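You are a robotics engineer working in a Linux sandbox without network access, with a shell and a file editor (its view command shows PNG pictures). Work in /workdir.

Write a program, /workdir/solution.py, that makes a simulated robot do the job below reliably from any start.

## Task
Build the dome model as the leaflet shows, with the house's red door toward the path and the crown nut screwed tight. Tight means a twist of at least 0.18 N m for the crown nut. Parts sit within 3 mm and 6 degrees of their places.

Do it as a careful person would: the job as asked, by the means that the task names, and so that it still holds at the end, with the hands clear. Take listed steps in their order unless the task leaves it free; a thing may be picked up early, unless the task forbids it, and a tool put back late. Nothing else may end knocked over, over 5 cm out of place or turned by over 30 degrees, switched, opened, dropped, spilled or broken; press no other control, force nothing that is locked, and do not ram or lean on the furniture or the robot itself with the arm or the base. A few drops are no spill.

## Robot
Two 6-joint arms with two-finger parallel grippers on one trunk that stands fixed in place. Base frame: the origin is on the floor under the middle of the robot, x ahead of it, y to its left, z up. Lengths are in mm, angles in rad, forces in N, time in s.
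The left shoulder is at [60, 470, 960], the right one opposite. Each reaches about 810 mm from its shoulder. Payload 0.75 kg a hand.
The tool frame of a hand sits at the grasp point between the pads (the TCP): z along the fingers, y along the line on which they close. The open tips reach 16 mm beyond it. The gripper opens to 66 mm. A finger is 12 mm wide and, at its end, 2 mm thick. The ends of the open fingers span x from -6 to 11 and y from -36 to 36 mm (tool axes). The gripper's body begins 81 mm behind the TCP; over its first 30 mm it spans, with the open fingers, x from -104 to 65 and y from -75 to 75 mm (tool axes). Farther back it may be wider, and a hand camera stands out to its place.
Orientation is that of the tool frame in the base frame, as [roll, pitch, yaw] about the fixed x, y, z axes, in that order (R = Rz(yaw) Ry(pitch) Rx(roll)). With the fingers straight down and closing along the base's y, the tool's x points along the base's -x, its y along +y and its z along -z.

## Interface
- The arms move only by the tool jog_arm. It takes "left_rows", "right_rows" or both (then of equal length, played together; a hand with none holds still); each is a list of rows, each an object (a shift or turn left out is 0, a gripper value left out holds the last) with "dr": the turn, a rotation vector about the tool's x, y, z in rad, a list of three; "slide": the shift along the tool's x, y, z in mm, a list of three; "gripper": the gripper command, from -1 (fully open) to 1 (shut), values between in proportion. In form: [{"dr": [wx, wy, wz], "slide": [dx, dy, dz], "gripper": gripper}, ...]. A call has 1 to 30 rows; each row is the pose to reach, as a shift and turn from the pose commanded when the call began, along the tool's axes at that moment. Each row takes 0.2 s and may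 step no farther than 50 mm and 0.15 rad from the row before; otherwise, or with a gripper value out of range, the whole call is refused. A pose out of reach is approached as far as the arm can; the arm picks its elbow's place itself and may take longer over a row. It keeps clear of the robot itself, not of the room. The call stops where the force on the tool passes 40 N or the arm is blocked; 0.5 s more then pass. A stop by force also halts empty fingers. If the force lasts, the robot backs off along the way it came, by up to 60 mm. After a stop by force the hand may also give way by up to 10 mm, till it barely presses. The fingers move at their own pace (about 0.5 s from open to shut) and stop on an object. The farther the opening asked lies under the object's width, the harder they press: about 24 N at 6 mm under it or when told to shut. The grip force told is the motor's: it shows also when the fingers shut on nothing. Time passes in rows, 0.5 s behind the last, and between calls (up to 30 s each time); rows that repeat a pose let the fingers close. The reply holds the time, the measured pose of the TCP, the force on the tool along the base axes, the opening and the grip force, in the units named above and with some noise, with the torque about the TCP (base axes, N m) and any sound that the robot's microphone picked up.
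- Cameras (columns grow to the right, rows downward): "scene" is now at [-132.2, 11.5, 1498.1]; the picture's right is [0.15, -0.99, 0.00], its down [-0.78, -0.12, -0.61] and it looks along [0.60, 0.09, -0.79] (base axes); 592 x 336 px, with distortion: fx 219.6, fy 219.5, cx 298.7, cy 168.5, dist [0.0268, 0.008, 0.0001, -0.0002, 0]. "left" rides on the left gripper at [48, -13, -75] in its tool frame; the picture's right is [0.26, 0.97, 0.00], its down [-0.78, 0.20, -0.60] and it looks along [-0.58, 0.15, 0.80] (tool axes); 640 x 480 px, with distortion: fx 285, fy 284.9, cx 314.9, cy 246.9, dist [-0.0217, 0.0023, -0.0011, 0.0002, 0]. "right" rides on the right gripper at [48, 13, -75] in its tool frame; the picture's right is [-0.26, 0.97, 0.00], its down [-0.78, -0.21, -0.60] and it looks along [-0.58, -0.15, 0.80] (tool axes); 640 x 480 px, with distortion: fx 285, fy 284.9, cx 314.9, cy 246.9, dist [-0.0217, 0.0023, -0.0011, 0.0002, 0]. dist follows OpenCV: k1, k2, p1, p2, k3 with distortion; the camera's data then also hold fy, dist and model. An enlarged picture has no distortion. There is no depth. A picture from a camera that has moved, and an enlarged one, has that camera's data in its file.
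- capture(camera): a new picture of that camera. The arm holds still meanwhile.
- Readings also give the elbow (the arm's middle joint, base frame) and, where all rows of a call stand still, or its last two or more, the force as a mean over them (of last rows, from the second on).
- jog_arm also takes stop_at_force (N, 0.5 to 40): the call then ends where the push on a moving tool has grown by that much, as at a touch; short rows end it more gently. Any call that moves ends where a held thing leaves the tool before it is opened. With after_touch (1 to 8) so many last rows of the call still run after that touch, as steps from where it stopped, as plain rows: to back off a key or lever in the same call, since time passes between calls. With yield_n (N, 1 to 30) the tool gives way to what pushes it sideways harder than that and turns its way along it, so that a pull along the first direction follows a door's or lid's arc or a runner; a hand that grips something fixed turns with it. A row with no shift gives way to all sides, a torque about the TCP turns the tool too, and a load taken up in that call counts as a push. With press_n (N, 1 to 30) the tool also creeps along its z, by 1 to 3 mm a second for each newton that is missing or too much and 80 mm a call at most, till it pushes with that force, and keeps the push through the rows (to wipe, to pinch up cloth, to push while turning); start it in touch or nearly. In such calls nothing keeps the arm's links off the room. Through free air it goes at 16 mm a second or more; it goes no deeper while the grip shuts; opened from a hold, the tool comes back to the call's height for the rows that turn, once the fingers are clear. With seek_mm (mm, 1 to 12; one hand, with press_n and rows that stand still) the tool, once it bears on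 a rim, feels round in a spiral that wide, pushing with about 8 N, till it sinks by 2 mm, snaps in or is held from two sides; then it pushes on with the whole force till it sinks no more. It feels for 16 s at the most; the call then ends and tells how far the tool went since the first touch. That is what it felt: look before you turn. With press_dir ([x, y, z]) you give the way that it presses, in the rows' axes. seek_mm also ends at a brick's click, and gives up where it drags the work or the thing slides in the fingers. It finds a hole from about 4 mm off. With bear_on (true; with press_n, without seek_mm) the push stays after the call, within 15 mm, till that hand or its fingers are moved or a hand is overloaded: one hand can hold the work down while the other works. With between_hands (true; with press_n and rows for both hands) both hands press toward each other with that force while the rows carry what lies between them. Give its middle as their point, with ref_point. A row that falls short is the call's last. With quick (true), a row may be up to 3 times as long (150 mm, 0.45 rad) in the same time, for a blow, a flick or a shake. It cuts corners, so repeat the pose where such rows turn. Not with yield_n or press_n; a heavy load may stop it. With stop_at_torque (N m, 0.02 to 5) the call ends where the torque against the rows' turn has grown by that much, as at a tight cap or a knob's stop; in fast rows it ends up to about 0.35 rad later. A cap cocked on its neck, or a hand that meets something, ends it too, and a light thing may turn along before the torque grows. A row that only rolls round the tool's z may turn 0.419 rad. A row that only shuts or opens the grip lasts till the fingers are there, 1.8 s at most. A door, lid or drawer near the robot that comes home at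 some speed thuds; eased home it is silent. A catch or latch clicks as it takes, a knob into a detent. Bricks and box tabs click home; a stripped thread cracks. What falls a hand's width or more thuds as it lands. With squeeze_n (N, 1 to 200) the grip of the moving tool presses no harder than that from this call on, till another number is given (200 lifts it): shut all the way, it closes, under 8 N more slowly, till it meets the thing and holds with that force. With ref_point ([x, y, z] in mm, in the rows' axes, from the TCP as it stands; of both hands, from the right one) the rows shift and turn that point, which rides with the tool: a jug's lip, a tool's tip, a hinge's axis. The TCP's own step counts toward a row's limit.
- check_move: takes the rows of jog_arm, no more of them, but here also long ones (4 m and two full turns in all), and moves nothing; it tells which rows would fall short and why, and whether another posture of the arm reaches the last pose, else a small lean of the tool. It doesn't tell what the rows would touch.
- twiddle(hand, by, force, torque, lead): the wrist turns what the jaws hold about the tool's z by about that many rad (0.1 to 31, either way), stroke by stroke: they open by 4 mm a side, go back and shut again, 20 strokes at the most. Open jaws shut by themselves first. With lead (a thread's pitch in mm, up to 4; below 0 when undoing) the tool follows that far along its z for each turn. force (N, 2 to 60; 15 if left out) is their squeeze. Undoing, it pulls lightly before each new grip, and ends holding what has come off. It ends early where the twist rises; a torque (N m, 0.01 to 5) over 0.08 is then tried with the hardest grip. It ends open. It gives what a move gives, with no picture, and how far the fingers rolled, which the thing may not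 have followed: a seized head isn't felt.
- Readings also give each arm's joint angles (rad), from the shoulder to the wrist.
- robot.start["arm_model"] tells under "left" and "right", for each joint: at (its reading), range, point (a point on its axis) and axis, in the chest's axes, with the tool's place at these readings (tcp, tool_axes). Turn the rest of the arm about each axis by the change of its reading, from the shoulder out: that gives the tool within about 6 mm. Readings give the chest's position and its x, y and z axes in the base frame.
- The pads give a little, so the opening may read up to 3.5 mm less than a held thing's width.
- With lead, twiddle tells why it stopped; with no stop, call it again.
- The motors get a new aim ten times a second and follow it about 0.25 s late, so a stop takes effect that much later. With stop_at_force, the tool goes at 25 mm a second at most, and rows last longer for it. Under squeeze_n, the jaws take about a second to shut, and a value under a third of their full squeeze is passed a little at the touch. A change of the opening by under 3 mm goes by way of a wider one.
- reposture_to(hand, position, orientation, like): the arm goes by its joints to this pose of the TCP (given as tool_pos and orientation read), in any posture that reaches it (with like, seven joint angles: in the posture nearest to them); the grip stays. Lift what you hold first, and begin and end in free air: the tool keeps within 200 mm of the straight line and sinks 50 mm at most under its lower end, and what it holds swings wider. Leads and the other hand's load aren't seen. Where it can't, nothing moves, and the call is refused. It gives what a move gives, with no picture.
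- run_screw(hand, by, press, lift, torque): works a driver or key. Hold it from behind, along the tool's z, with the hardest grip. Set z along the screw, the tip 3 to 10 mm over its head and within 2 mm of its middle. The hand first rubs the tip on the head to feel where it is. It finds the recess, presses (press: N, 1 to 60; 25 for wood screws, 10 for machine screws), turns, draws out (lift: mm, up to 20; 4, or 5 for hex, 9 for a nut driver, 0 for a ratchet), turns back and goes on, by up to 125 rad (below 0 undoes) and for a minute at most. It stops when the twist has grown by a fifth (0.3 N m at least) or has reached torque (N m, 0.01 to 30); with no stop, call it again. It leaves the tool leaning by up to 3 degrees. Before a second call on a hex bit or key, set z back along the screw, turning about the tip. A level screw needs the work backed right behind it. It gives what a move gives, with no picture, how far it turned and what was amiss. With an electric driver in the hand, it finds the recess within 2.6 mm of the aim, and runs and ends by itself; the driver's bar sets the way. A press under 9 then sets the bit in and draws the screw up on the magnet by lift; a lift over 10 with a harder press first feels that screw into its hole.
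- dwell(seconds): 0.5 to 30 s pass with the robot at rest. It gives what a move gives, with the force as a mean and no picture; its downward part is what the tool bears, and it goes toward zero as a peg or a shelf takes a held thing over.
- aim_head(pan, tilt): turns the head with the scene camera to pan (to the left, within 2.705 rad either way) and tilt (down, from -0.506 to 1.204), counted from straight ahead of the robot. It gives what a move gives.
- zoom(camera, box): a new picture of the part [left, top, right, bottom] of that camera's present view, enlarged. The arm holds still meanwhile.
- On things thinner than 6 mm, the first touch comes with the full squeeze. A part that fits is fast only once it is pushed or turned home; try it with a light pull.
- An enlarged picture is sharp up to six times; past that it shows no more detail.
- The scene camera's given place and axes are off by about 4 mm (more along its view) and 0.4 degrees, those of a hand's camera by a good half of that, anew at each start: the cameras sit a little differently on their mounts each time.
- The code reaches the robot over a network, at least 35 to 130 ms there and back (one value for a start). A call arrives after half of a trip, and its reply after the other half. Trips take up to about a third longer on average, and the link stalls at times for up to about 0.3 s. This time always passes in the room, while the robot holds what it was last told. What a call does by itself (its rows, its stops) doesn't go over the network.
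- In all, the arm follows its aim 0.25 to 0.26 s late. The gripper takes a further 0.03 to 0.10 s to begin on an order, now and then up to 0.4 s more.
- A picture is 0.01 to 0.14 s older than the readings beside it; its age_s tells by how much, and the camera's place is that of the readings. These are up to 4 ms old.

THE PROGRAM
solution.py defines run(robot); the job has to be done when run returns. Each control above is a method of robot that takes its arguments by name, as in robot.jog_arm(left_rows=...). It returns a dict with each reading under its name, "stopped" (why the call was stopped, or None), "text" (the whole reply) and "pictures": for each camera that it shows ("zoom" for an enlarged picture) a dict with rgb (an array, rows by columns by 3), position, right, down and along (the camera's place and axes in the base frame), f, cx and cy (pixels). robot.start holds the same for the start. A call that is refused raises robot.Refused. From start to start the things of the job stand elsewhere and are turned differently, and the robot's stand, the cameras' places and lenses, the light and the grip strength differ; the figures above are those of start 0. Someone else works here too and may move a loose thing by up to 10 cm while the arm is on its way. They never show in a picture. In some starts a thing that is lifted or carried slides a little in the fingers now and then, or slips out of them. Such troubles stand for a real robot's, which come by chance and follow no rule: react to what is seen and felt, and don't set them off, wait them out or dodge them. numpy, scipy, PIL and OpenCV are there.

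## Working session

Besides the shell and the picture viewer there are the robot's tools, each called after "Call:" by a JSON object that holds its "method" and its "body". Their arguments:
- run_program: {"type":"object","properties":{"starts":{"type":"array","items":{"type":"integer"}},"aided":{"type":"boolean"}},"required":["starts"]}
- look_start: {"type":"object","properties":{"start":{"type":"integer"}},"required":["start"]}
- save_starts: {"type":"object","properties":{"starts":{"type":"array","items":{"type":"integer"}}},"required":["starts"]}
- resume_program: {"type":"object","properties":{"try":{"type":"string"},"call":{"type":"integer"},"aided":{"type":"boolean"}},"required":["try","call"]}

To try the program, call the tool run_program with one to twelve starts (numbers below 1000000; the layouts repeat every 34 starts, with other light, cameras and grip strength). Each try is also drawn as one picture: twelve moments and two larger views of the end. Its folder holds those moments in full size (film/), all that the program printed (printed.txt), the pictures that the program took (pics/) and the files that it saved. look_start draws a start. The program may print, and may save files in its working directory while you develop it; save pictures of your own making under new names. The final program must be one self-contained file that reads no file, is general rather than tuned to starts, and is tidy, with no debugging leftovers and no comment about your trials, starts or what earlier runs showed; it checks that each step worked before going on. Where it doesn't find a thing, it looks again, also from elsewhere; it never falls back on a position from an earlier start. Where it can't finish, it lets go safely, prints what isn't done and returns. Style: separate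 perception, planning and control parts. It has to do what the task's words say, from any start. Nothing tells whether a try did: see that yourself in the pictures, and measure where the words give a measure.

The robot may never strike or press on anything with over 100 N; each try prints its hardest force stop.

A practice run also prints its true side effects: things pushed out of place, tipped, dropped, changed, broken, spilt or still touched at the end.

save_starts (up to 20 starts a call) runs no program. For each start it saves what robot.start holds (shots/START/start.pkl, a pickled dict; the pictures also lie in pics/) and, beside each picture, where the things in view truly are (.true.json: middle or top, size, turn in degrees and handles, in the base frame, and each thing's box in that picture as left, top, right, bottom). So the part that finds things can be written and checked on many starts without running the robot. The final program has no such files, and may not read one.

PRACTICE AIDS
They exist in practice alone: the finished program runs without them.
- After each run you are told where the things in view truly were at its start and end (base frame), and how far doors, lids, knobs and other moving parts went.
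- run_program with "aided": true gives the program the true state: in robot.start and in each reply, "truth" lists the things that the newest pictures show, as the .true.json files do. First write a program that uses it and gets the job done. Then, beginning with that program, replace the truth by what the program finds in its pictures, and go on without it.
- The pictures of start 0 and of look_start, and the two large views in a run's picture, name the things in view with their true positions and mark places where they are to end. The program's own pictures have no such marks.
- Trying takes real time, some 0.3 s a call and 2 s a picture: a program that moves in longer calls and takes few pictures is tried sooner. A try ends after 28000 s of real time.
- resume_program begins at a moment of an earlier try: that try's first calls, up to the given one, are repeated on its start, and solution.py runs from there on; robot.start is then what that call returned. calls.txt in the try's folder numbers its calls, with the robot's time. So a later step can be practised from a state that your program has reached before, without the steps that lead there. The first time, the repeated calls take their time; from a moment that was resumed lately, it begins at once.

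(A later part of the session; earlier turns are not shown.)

```bash
cd /workdir; ls -la --time-style=full-iso runs/016*/ov_0005.jpg runs/017*/ov_0005.jpg runs/01[67]*/printed.txt; cut -c1-170 runs/016*/printed.txt
```

```text
-rw-r--r-- 1 agent agent 41203 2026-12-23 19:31:16.232126573 +0000 runs/016_start3/ov_0005.jpg
-rw-r--r-- 1 agent agent  4897 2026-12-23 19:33:54.483263914 +0000 runs/016_start3/printed.txt
-rw-r--r-- 1 agent agent 41813 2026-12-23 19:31:18.215211658 +0000 runs/016_start8/ov_0005.jpg
-rw-r--r-- 1 agent agent 11197 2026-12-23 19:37:19.864384007 +0000 runs/016_start8/printed.txt
   [5] look scene: base:0.58/287 rack:0.58/252 hoop:0.70/115 mast:0.63/57 rib:0.52/35 rib:0.55/33 rib:0.46/32 rib:0.64/27 rib:0.57/27 rib:0.58/27 roof:0.72/25 house:0.77/
===== house
route 0.8568574303583748 0 right [ 0.  0. 24.] 46.0
   [7] look right: hoop:0.78/92 house:0.64/77 nut:0.74/43 cam [-0.84 -4.11  0.89 -0.1  -0.97 -1.75]
   [10] look right: house:0.68/130 cam [ 1.23 -0.46 -0.65 -0.   -0.04 -0.07]
   home_in [ 0.97 -0.44 -0.83  0.09  0.12  0.25] 0.41877818135990363
   grip 45.1 46.0 31.3
   [14] look right: house:0.75/87 cam [ 0.5  -0.02 -0.56 -0.01 -0.01 -0.01]
   in hand [-0.28 -0.38  0.06 -0.34  0.05 -0.16]
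   [18] look right: base:0.68/266 house:0.54/90 cam [ 2.44 -6.81 -1.08  0.39  0.82  0.35]
   [21] look left: base:0.53/287 hoop:0.72/172 house:0.65/43 cam [-6.98  2.09  1.67  0.92  5.23 -5.98]
   [23] look right: base:0.66/275 house:0.73/83 cam [ 0.26 -0.57 -0.78 -0.02  0.03 -0.01]
   [24] look left: base:0.38/237 house:0.63/160 cam [ 1.56 -2.29  0.2  -0.01  0.11  0.04]
   home_in [ 0.1  -0.34  0.16 -0.11  0.07  0.01] 0.38396746837782303
   foot [ 0.27 -0.21  8.56] doubt 0.4737700939769759
   foot [-2.96  0.77  5.38] [-5.5, -6.1, 5.8]
   foot [-3.08  1.22  5.16] [-9.2, -9.4, 11.8]
   [28] look right: base:0.67/279 house:0.72/76 cam [ 0.67 -0.91 -0.63 -0.02 -0.03  0.  ]
   [29] look left: base:0.43/278 house:0.63/157 cam [ 1.88 -1.32 -0.15  0.02  0.01  0.02]
   seen foot [-2.01  1.87  5.56] (6.132481935574145, 0.6107484444825992) [-9.2, -9.4, 11.8]
   [31] look right: base:0.70/282 house:0.69/76 cam [ 0.75 -0.87 -0.15 -0.    0.01  0.  ]
   [32] look left: base:0.40/272 house:0.66/156 cam [ 1.73 -1.28 -0.32  0.04  0.02  0.03]
   seen foot [-2.09  1.74  5.57] (6.064151443878657, 1.2543743057291332) [-0.2, 3.1, 13.2]
   [34] look right: base:0.70/285 house:0.73/79 cam [ 0.83 -0.86 -0.04 -0.02 -0.01  0.01]
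   [35] look left: base:0.37/238 house:0.66/103 cam [ 1.81 -1.43 -0.02  0.    0.    0.02]
   seen foot [ 0.4  -0.27  0.39] (0.8498276153083663, 1.231645457432847) [3.3, 7.2, 9.1]
   [38] look right: base:0.67/255 house:0.68/133 cam [ 1.1  -1.12  0.1  -0.03  0.04  0.04]
   [39] look left: base:0.55/254 house:0.71/73 cam [ 1.6  -1.67 -0.22 -0.06 -0.01 -0.07]
   placed [ 0.35 -0.3   0.13 -0.28 -0.29  0.57] (0.3748568678896034, 0.7018136436473279)
== checkpoint 39 house
===== roof
route 0.6458323213374424 0 right [ 0.  0. 16.] 50.0
   [42] look right: hoop:0.72/126 base:0.65/79 roof:0.79/72 nut:0.48/47 cam [-0.4  -0.24 -0.53  0.05 -0.48  0.07]
   [45] look right: roof:0.82/106 cam [-0.02 -0.23 -0.02  0.01 -0.02  0.  ]
   home_in [ 0.57  1.1   2.12  0.15  0.13 -0.04] 1.058233081027515
   home_in [-0.29 -0.33 -1.38 -0.21 -0.05  0.51] 0.689689192801767
   grip 49.0 50.0 30.9
   [50] look right: roof:0.80/90 cam [-0.36 -0.23 -0.08  0.   -0.01  0.  ]
   in hand [ 0.62 -0.27 -0.35  0.16  0.17 -0.25]
   [55] look right: base:0.69/279 roof:0.72/89 cam [ 0.58 -0.74 -0.39  0.07  0.03 -0.03]
   [58] look left: base:0.58/279 hoop:0.74/171 roof:0.69/30 house:0.53/25 nut:0.50/12 cam [ 1.47 -1.86 -0.82 -0.02 -0.02 -0.16]
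   [60] look right: base:0.70/281 roof:0.72/90 cam [ 0.53 -0.62 -0.3  -0.   -0.   -0.04]
   [61] look left: base:0.42/276 roof:0.54/138 house:0.59/58 cam [ 1.76 -2.1  -0.54  0.    0.04 -0.03]
   home_in [ 1.8   1.67  0.93 -0.19  0.2   0.13] 2.993595014392837
   home_in [-0.51 -0.7   1.25 -0.3  -0.23 -0.35] 0.6878194389161176
   foot [ 0.61 -0.1  10.85] doubt 0.6487612004056833
   foot [ 0.18 -0.92 -0.45] [-7.3, -10.7, 3.1]
   foot [-0.   -0.38 -0.44] [0.2, 0.3, 3.1]
   [66] look right: base:0.70/291 roof:0.72/88 cam [ 0.66 -0.62 -0.23 -0.   -0.01 -0.01]
   [67] look left: base:0.41/237 roof:0.67/139 house:0.64/34 cam [ 1.92 -1.91 -0.54 -0.03  0.03 -0.01]
   seen foot [ 0.61 -0.09 -0.36] (0.6979852417276836, 0.1326713352593228) [0.2, 0.3, 3.1]
   [70] look right: base:0.69/285 roof:0.70/148 cam [ 1.08 -0.86  0.32 -0.04  0.06  0.04]
   [71] look left: base:0.61/254 roof:0.68/117 house:0.61/23 cam [ 2.05 -1.53 -0.67 -0.   -0.01  0.02]
   placed [ 0.57 -0.17 -0.22 -0.33 -0.07 -0.03] (0.6008912236268485, 0.34305855910249217)
== checkpoint 71 roof
===== tree0
Traceback (most recent call last):
  File "solution.py", line 2101, in run
    do_part(S,place,done); checkpoint(robot,(S,done),place.name)
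    ~~~~~~~^^^^^^^^^^^^^^
  File "solution.py", line 2080, in do_part
    R=Router(B,th,place.pose); cost,hold,n=R.pick(); print('route',cost,n,hold.side,apply(hold.tool,PAD),hold.width)
                                                                          ^^^^^^^^^
AttributeError: 'NoneType' object has no attribute 'side'
   [5] look scene: base:0.56/297 rack:0.57/240 hoop:0.70/118 mast:0.62/57 house:0.71/29 rib:0.58/28 rib:0.55/27 rib:0.55/26 rib:0.52/26 rib:0.60/25 rib:0.57/25 roof:0.78/
===== house
route 0.4398282126168296 0 right [ 0.  0. 24.] 34.0
   [7] look right: hoop:0.65/106 house:0.73/56 cam [ 0.11  0.64  2.39 -0.53  0.09 -1.34]
   [10] look right: house:0.75/86 cam [ 0.06 -0.8   0.32 -0.03  0.06  0.01]
   home_in [ 0.37  1.45 -2.07 -0.23  0.44  0.17] 1.045415287737991
   home_in [ 0.83 -0.21  0.9  -0.2  -0.19 -0.05] 0.45250788714347756
   grip 33.2 34.0 30.9
   [15] look right: house:0.73/89 cam [-0.08 -0.44  0.19  0.    0.04  0.02]
   in hand [ 0.28  0.19 -0.81 -0.39 -0.39 -0.02]
   [18] look right: base:0.68/281 house:0.66/85 cam [-0.68  1.15  2.7  -0.38  0.98 -0.48]
   [21] look left: base:0.59/268 hoop:0.78/70 house:0.68/45 cam [ 0.49 -0.11 -0.87 -0.88  1.9   0.42]
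   [23] look right: base:0.70/267 house:0.65/87 cam [ 0.53  0.13  0.17 -0.06 -0.07  0.04]
   [24] look left: base:0.47/251 house:0.60/185 cam [ 0.08 -0.02  1.67 -0.   -0.03  0.02]
   home_in [ 2.04 -0.11  0.23 -0.31 -0.02  0.08] 1.87650632277823
   home_in [-1.73  0.35 -1.04  0.07  0.07 -0.1 ] 2.2113781155241004
   home_in [-0.19  0.39 -0.65 -0.01 -0.15 -0.  ] 0.8458459068207392
   foot [-0.64 -0.41  8.15] doubt 0.7555908850277926
   foot [-2.36  0.14  5.22] [-2.1, -6.3, 7.1]
   foot [-3.    0.94  5.05] [-5.4, -11.7, 12.3]
   [30] look right: base:0.61/258 house:0.61/86 cam [ 0.17  0.69  0.07 -0.04 -0.07  0.04]
   [31] look left: base:0.48/271 house:0.58/181 cam [ 0.16  0.68  1.17 -0.01 -0.01 -0.02]
   seen foot [-2.12  1.13  4.91] (5.336016151265052, 1.1275069143190595) [-5.4, -11.7, 12.3]
   [33] look right: base:0.63/256 house:0.63/85 cam [ 0.12  0.6   0.09 -0.02 -0.02  0.01]
   [34] look left: base:0.49/268 house:0.56/184 cam [ 0.34  0.76  1.06 -0.01  0.01 -0.01]
   seen foot [-2.39  1.3   5.03] (5.517058777347703, 1.587824378719392) [-0.6, -3.8, 13.0]
   [36] look right: base:0.68/242 house:0.63/85 cam [-0.01  0.22 -0.08 -0.01  0.    0.  ]
   [37] look left: base:0.48/276 house:0.72/144 cam [ 0.26  0.8   1.1   0.   -0.02 -0.01]
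   seen foot [ 0.25 -0.13  0.3 ] (0.7034470536371803, 1.346766367359345) [1.0, 1.3, 8.8]
   [40] look right: base:0.66/246 house:0.71/102 cam [-0.04  0.29 -0.14 -0.04 -0.02 -0.01]
   [41] look left: base:0.62/259 house:0.74/90 cam [ 0.52  0.81  0.99 -0.02  0.01 -0.01]
   placed [ 0.43 -0.04 -0.03 -0.05 -0.14 -0.2 ] (0.3874638068877304, 0.2535206888209269)
== checkpoint 41 house
===== roof
route 0.4848569232305708 0 left [ 0.  0. 16.] 50.0
   [44] look left: hoop:0.77/81 roof:0.62/66 base:0.69/43 nut:0.72/43 cam [-0.75  0.39  2.23 -0.46  0.11 -0.09]
   [47] look left: roof:0.59/105 cam [-0.09  0.99  0.64  0.01 -0.02 -0.01]
   home_in [ 0.96 -0.38 -0.8   0.04 -0.27 -0.15] 0.3923890066342377
   grip 48.8 50.0 31.2
   [51] look left: roof:0.77/92 cam [-0.12  0.66  0.78 -0.01 -0.01 -0.  ]
   in hand [ 0.07  0.25 -0.56 -0.29  0.05  0.19]
   [53] look left: base:0.70/271 roof:0.61/94 cam [-2.38  1.02 -0.28 -0.32  0.03 -0.45]
   [55] look right: base:0.64/272 rack:0.59/151 roof:0.66/32 tree:0.75/30 house:0.60/26 rib:0.32/23 tree:0.71/23 mast:0.56/20 cam [ 0.17 -0.5  -0.98  0.04  0.41  0.08]
   [57] look left: base:0.67/254 roof:0.60/94 house:0.70/88 cam [-0.39  0.32 -0.09 -0.06 -0.03 -0.05]
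   [58] look right: base:0.43/269 roof:0.54/146 house:0.65/71 cam [ 0.08 -0.18 -0.55  0.07 -0.1   0.1 ]
   home_in [ 0.49 -0.16 -0.2  -0.23 -0.08  0.24] 0.5258164592425782
   foot [ 0.   -0.47  9.57] doubt 0.47340483164868996
   foot [1.01 0.01 1.14] [1.1, -1.0, 2.7]
   foot [ 0.94 -0.22 -0.96] [-1.8, 2.1, 4.7]
   [62] look left: base:0.66/257 roof:0.66/92 house:0.69/86 cam [-0.23  0.44  0.05 -0.05 -0.05 -0.02]
   [63] look right: base:0.41/248 roof:0.73/154 house:0.52/41 cam [ 0.31 -0.13 -0.14  0.01 -0.   -0.  ]
   seen foot [ 0.57 -0.25 -0.15] (0.6778000489583423, 0.3543625017658495) [-1.8, 2.1, 4.7]
   [66] look left: base:0.68/229 house:0.70/92 roof:0.75/82 cam [-0.03  0.47 -0.11 -0.   -0.04 -0.  ]
   [67] look right: base:0.64/270 roof:0.73/114 house:0.71/26 cam [-0.3   0.35  0.12  0.02 -0.    0.01]
   placed [-0.55  0.43 -0.28  0.16  0.14 -0.  ] (0.7083080729845874, 0.21254508347172021)
== checkpoint 67 roof
===== tree0
route 0.05274928303343585 0 left [ 0.  0. 41.] 26.0
   [69] look left: rack:0.61/290 base:0.42/144 rib:0.27/69 rib:0.69/53 rib:0.61/37 rib:0.64/32 rib:0.33/31 tree:0.62/28 rib:0.62/21 cam [ 0.34 -0.47  0.38  0.31  0.05 -0.
   [72] look left: tree:0.67/53 cam [-0.21  0.33  0.28  0.06  0.01 -0.  ]
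   home_in [-3.43 -0.11 -2.15  0.14 -0.87  0.24] 1.4260972806537697
   home_in [ 4.81 -0.72  2.66 -0.    0.75 -0.25] 1.970815982256775
   home_in [ 0.61  1.56  1.16 -0.32  0.17  0.15] 1.0774865205022064
   grip 24.8 26.0 31.2
   [79] look left: tree:0.55/51 cam [-0.35  0.72  0.   -0.02 -0.02 -0.  ]
   in hand [-0.89  0.07 -0.16  0.35  0.02  0.78]
   [82] look left: base:0.66/293 tree:0.71/47 cam [ 0.76  0.78  0.09  0.17  0.04 -0.06]
   [84] look right: base:0.57/299 rack:0.55/59 nut:0.75/54 house:0.54/31 roof:0.69/30 tree:0.59/29 tree:0.41/20 mast:0.38/14 rib:0.29/12 cam [ 0.59  0.39  0.29 -0.   -0.1
   [86] look left: base:0.69/279 tree:0.72/44 cam [ 0.14  0.35  0.78 -0.06 -0.05 -0.03]
   [87] look right: base:0.69/243 tree:0.58/119 cam [ 0.34  0.21  0.1   0.06 -0.07  0.03]
   home_in [ 0.2  -0.72 -0.52 -0.14 -0.36  0.01] 0.6535747841671595
   foot [-0.45  0.38 15.03] doubt 0.49488853560998075
   foot [-0.21  0.24 10.74] [-7.8, 6.5, 9.6]
   foot [1.58 1.11 0.09] [-3.8, 2.2, 10.7]
   [91] look left: base:0.71/277 tree:0.58/40 cam [-0.21  0.78  0.49 -0.01 -0.02 -0.02]
   [92] look right: base:0.68/231 tree:0.41/85 cam [ 0.16  0.26 -0.15 -0.    0.   -0.02]
   seen foot [-0.13 -0.22  0.92] (1.9891207275619047, 3.851712917773021) [-3.8, 2.2, 10.7]
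   [95] look left: base:0.69/275 tree:0.62/55 cam [-0.44  0.53  0.46 -0.01 -0.01 -0.01]
   [96] look right: base:0.72/240 tree:0.50/84 cam [ 0.15  0.27 -0.36 -0.    0.01  0.01]
   placed [-0.02  0.1   0.66  0.01 -0.08 -0.04] (0.6675648471602973, 0.09318471369318508)
== checkpoint 96 tree0
===== tree1
route 0.05793648412615644 0 left [ 0.  0. 41.] 26.0
   [98] look left: rack:0.59/263 base:0.55/186 rib:0.31/55 rib:0.70/24 tree:0.63/20 rib:0.46/13 cam [-0.19  0.22 -0.1   0.01 -0.06 -0.11]
   [101] look left: tree:0.53/44 cam [ 0.03 -0.01  0.2   0.04 -0.   -0.01]
   home_in [-0.48 -0.46  0.87  0.09  0.15 -0.04] 0.4294940904002704
   grip 24.8 26.0 30.8
   [105] look left: tree:0.65/39 cam [ 0.    0.62 -0.06 -0.01 -0.01  0.  ]
   in hand [-0.67 -0.6   0.17  0.29  0.06  0.53]
   [107] look left: base:0.59/256 tree:0.63/37 cam [ 0.58  0.37 -0.12  0.13  0.07 -0.02]
   [109] look right: base:0.60/278 rack:0.46/121 roof:0.74/38 tree:0.48/30 house:0.54/24 tree:0.70/20 mast:0.49/14 cam [ 0.65  0.28 -0.3   0.07  0.04 -0.02]
   [111] look left: base:0.57/264 tree:0.64/35 cam [-0.26  0.6   0.1   0.02 -0.01 -0.  ]
   [112] look right: base:0.66/228 tree:0.62/110 cam [ 0.54  0.23 -0.14  0.02 -0.04 -0.  ]
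   home_in [ 0.89 -0.77  1.48  0.23  0.07  0.24] 1.4480652191962726
   home_in [-1.57 -0.52 -0.07  0.02  0.08  0.26] 1.79999435558547
   home_in [-0.17  0.83 -0.08  0.02 -0.02 -0.15] 0.9429928362393692
   foot [ 0.82 -0.21 15.42] doubt 0.6449156623905382
   foot [ 0.62  0.57 11.95] [-2.2, 2.1, 9.0]
   foot [-0.08  4.4   1.22] [0.3, 1.0, 11.2]
   [118] look left: base:0.59/261 tree:0.50/38 cam [ 0.15  0.61  0.29 -0.02 -0.01  0.01]
   [119] look right: base:0.68/226 tree:0.50/83 cam [ 0.2   0.42 -0.19  0.02 -0.01 -0.02]
   seen foot [-0.49 -1.04  2.13] (3.5432455999003767, 7.577167686864417) [0.3, 1.0, 11.2]
   [121] look left: base:0.59/264 tree:0.55/38 cam [-0.12  0.58  0.18 -0.03 -0.    0.01]
   [122] look right: base:0.68/231 tree:0.48/81 cam [ 0.26  0.52 -0.23  0.    0.01 -0.01]
   seen foot [-0.45 -1.02  1.28] (3.2284963519326797, 7.632004592995201) [-8.2, 8.6, 16.0]
   [125] look left: base:0.58/263 tree:0.60/45 cam [ 0.14  0.24  0.09 -0.01  0.05  0.04]
   [126] look right: base:0.70/234 tree:0.52/85 cam [ 0.68  0.24  0.04 -0.03 -0.02  0.02]
   placed [-0.04  0.57  0.6   0.74  0.12 -0.03] (0.6234228621267485, 0.7531985735808548)
== checkpoint 126 tree1
===== mast
route 0.2671896434732033 0 left [ 0.  0. 55.] 13.8
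   [129] look left: rack:0.52/262 base:0.44/149 mast:0.51/125 rib:0.39/28 rib:0.45/20 house:0.28/20 rib:0.57/13 rib:0.58/8 cam [ 0.03 -0.44 -0.21  0.33 -0.09  0.01]
   [132] look left: mast:0.47/178 cam [-0.08  0.43  0.64 -0.01 -0.   -0.01]
   home_in [-0.3  -0.05  0.04  0.25  0.07 -0.14] 0.11641627027006507
   grip 12.6 13.8 30.7
   [136] look left: mast:0.48/105 cam [-0.02  0.31  0.82 -0.    0.    0.01]
   in hand [ 0.61 -0.08  0.13 -0.36 -0.47  0.84]
   [140] look left: base:0.73/200 mast:0.55/108 cam [-0.15  1.29  0.45 -0.14 -0.06 -0.05]
   [142] look right: base:0.65/292 rack:0.56/158 mast:0.50/87 roof:0.67/28 tree:0.57/27 tree:0.40/23 nut:0.73/21 house:0.50/20 rib:0.44/17 cam [-1.09 -0.48 -0.54  0.08  0
   [144] look left: base:0.71/238 mast:0.51/109 cam [-0.04  0.57  0.09  0.01  0.01  0.01]
   [145] look right: base:0.60/250 mast:0.52/175 cam [-0.44  0.26  0.22  0.02  0.01  0.01]
   home_in [ 0.14 -0.3  -1.41  0.08 -0.12 -0.05] 1.1998115476693711
   home_in [ 1.23  0.74 -1.42  0.27 -0.23  0.03] 1.8369562065200638
   home_in [ 1.49  1.16  2.76 -0.49  0.31  0.34] 2.203420728488398
   home_in [-2.43 -2.01 -0.6   0.59 -0.14 -0.14] 3.2850785513612117
   home_in [ 1.37  1.39 -0.97 -0.39  0.26  0.04] 2.8034385813560996
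   home_in [-0.05 -0.81 -0.79  0.06 -0.3   0.01] 1.0079783907703286
   foot [ 0.82 -0.49 26.67] doubt 0.8473952923365604
   foot [ 0.51  0.15 20.54] [-2.4, 5.8, 4.6]
   foot [-1.47  3.89  4.59] [-2.1, 3.4, 8.8]
   [155] look left: base:0.67/279 mast:0.38/91 cam [-0.76  0.53  0.   -0.03  0.01 -0.07]
   [156] look right: base:0.53/228 mast:0.52/143 cam [ 0.    0.53  0.23 -0.01  0.03 -0.01]
   seen foot [ 0.27 -0.49  5.98] (7.1463519551151515, 3.549356419448638) [-2.1, 3.4, 8.8]
   [158] look left: base:0.67/278 mast:0.38/92 cam [-0.04  0.33 -0.16  0.01  0.01 -0.04]
   [159] look right: base:0.54/229 mast:0.50/134 cam [-0.    0.56  0.12  0.01  0.01 -0.  ]
   seen foot [ 0.26 -0.47  4.17] (5.725400305246907, 3.486149825403643) [-4.9, 7.4, 10.7]
   [161] look left: base:0.63/285 mast:0.38/90 cam [ 0.02  0.31  0.1  -0.    0.01 -0.04]
   [162] look right: base:0.53/225 mast:0.49/132 cam [ 0.14  0.51  0.18 -0.    0.01  0.  ]
   seen foot [ 0.29 -0.5   1.92] (4.528753170912062, 3.6162564186980286) [-11.6, 13.3, 16.7]
   [164] look left: base:0.61/283 mast:0.38/86 cam [-0.25  0.44  0.11 -0.01  0.   -0.04]
   [165] look right: base:0.50/227 mast:0.51/138 cam [ 0.07  0.56  0.17 -0.   -0.01  0.  ]
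   seen foot [ 0.25 -0.57  0.47] (4.138724693177223, 3.5957573020499773) [-17.1, 18.1, 21.3]
   [168] look left: base:0.69/276 mast:0.57/130 cam [-0.14  0.76 -0.06  0.   -0.01 -0.07]
   [169] look right: base:0.63/260 mast:0.57/172 cam [-0.14  0.27  0.02  0.   -0.02  0.03]
   placed [-0.16 -0.06  0.7   0.1   0.3  -0.12] (0.7661798630150921, 0.3424845008649607)
== checkpoint 169 mastls: cannot access 'runs/017*/ov_0005.jpg': No such file or directory
```

```bash
cd /workdir && ls -la . src dev ex && wc -l src/*.py dev/*.py ex/*.py && cat dev/mk.sh
```

```text
.:
total 140
drwxr-xr-x 10 agent agent  4096 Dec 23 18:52 .
drwxr-xr-x 22 root  root   4096 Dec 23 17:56 ..
drwxr-xr-x  2 agent agent  4096 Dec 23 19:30 __pycache__
drwxr-xr-x  2 agent agent  4096 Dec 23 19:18 dev
drwxr-xr-x  2 agent agent  4096 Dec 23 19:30 ex
drwxr-xr-x  2 agent agent  4096 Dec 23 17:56 pics
drwxr-xr-x 18 agent agent  4096 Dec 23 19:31 runs
drwxr-xr-x 22 agent agent  4096 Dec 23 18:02 shots
-rw-r--r--  1 agent agent 95013 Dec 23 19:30 solution.py
drwxr-xr-x  2 agent agent  4096 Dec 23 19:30 src
drwxr-xr-x  3 agent agent  4096 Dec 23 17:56 start0

dev:
total 124
drwxr-xr-x  2 agent agent  4096 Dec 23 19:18 .
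drwxr-xr-x 10 agent agent  4096 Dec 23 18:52 ..
-rw-r--r--  1 agent agent 21701 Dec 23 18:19 base_fit.pkl
-rw-r--r--  1 agent agent  1015 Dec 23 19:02 chk_body.py
-rw-r--r--  1 agent agent  2393 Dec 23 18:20 errmodel.py
-rw-r--r--  1 agent agent  5013 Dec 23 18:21 ex_base.py
-rw-r--r--  1 agent agent  1040 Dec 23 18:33 fine.py
-rw-r--r--  1 agent agent   996 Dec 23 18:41 fine2.py
-rw-r--r--  1 agent agent  1687 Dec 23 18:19 fit_base.py
-rw-r--r--  1 agent agent   927 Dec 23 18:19 fit_base2.py
-rw-r--r--  1 agent agent  1580 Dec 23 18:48 fit_finger.py
-rw-r--r--  1 agent agent  3005 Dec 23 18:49 fit_finger2.py
-rw-r--r--  1 agent agent  3387 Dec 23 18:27 fit_parts.py
-rw-r--r--  1 agent agent  3024 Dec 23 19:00 fit_parts2.py
-rw-r--r--  1 agent agent  1415 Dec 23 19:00 fit_strip.py
-rw-r--r--  1 agent agent  3697 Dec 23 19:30 harness.py
-rw-r--r--  1 agent agent   772 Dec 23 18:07 kin0.py
-rw-r--r--  1 agent agent  4193 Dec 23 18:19 lib.py
-rw-r--r--  1 agent agent  2010 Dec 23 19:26 lib2.py
-rwxr-xr-x  1 agent agent   326 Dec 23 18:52 mk.sh
-rwxr-xr-x  1 agent agent   642 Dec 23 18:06 mont.py
-rw-r--r--  1 agent agent  2032 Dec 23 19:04 r_tmp.py
-rw-r--r--  1 agent agent  2015 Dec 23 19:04 replay7.py
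-rw-r--r--  1 agent agent  2401 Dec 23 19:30 world.py

ex:
total 28
drwxr-xr-x  2 agent agent 4096 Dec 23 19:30 .
drwxr-xr-x 10 agent agent 4096 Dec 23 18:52 ..
-rw-r--r--  1 agent agent 1249 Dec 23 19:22 common.py
-rw-r--r--  1 agent agent 1494 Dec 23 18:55 dither.py
-rw-r--r--  1 agent agent 3503 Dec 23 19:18 e1.py
-rw-r--r--  1 agent agent 1442 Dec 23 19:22 e2.py
-rw-r--r--  1 agent agent 1943 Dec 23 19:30 e3.py

src:
total 112
drwxr-xr-x  2 agent agent  4096 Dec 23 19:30 .
drwxr-xr-x 10 agent agent  4096 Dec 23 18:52 ..
-rw-r--r--  1 agent agent  3210 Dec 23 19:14 a_math.py
-rw-r--r--  1 agent agent  5669 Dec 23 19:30 b_mesh.py
-rw-r--r--  1 agent agent  7162 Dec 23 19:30 c_shapes.py
-rw-r--r--  1 agent agent  3444 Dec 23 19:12 d_arm.py
-rw-r--r--  1 agent agent 10412 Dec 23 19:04 e_view.py
-rw-r--r--  1 agent agent 15889 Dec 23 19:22 f_belief.py
-rw-r--r--  1 agent agent  9182 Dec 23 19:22 h_space.py
-rw-r--r--  1 agent agent 12488 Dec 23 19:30 i_grasps.py
-rw-r--r--  1 agent agent  2552 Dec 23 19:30 i_views.py
-rw-r--r--  1 agent agent  7569 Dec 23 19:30 j_motion.py
-rw-r--r--  1 agent agent 11774 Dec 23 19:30 k_skills.py
   126 src/a_math.py
   128 src/b_mesh.py
   154 src/c_shapes.py
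    75 src/d_arm.py
   212 src/e_view.py
   364 src/f_belief.py
   205 src/h_space.py
   269 src/i_grasps.py
    45 src/i_views.py
   161 src/j_motion.py
   247 src/k_skills.py
    18 dev/chk_body.py
    39 dev/errmodel.py
   102 dev/ex_base.py
    17 dev/fine.py
    22 dev/fine2.py
    23 dev/fit_base.py
    16 dev/fit_base2.py
    28 dev/fit_finger.py
    49 dev/fit_finger2.py
    46 dev/fit_parts.py
    45 dev/fit_parts2.py
    17 dev/fit_strip.py
    60 dev/harness.py
    18 dev/kin0.py
    68 dev/lib.py
    37 dev/lib2.py
    13 dev/mont.py
    27 dev/r_tmp.py
    27 dev/replay7.py
    39 dev/world.py
    16 ex/common.py
    25 ex/dither.py
    43 ex/e1.py
    15 ex/e2.py
    34 ex/e3.py
  2830 total
#!/bin/bash
# usage: mk.sh experiment.py  -> solution.py = src + experiment
cd /workdir; python3 - "$@" <<'P'
import sys,glob
parts=[open(f).read().rstrip('\n')+'\n' for f in sorted(glob.glob('src/*.py'))+sys.argv[1:]]
open('solution.py','w').write('\n\n'.join(parts))
P
python3 -m py_compile solution.py && wc -l solution.py
```

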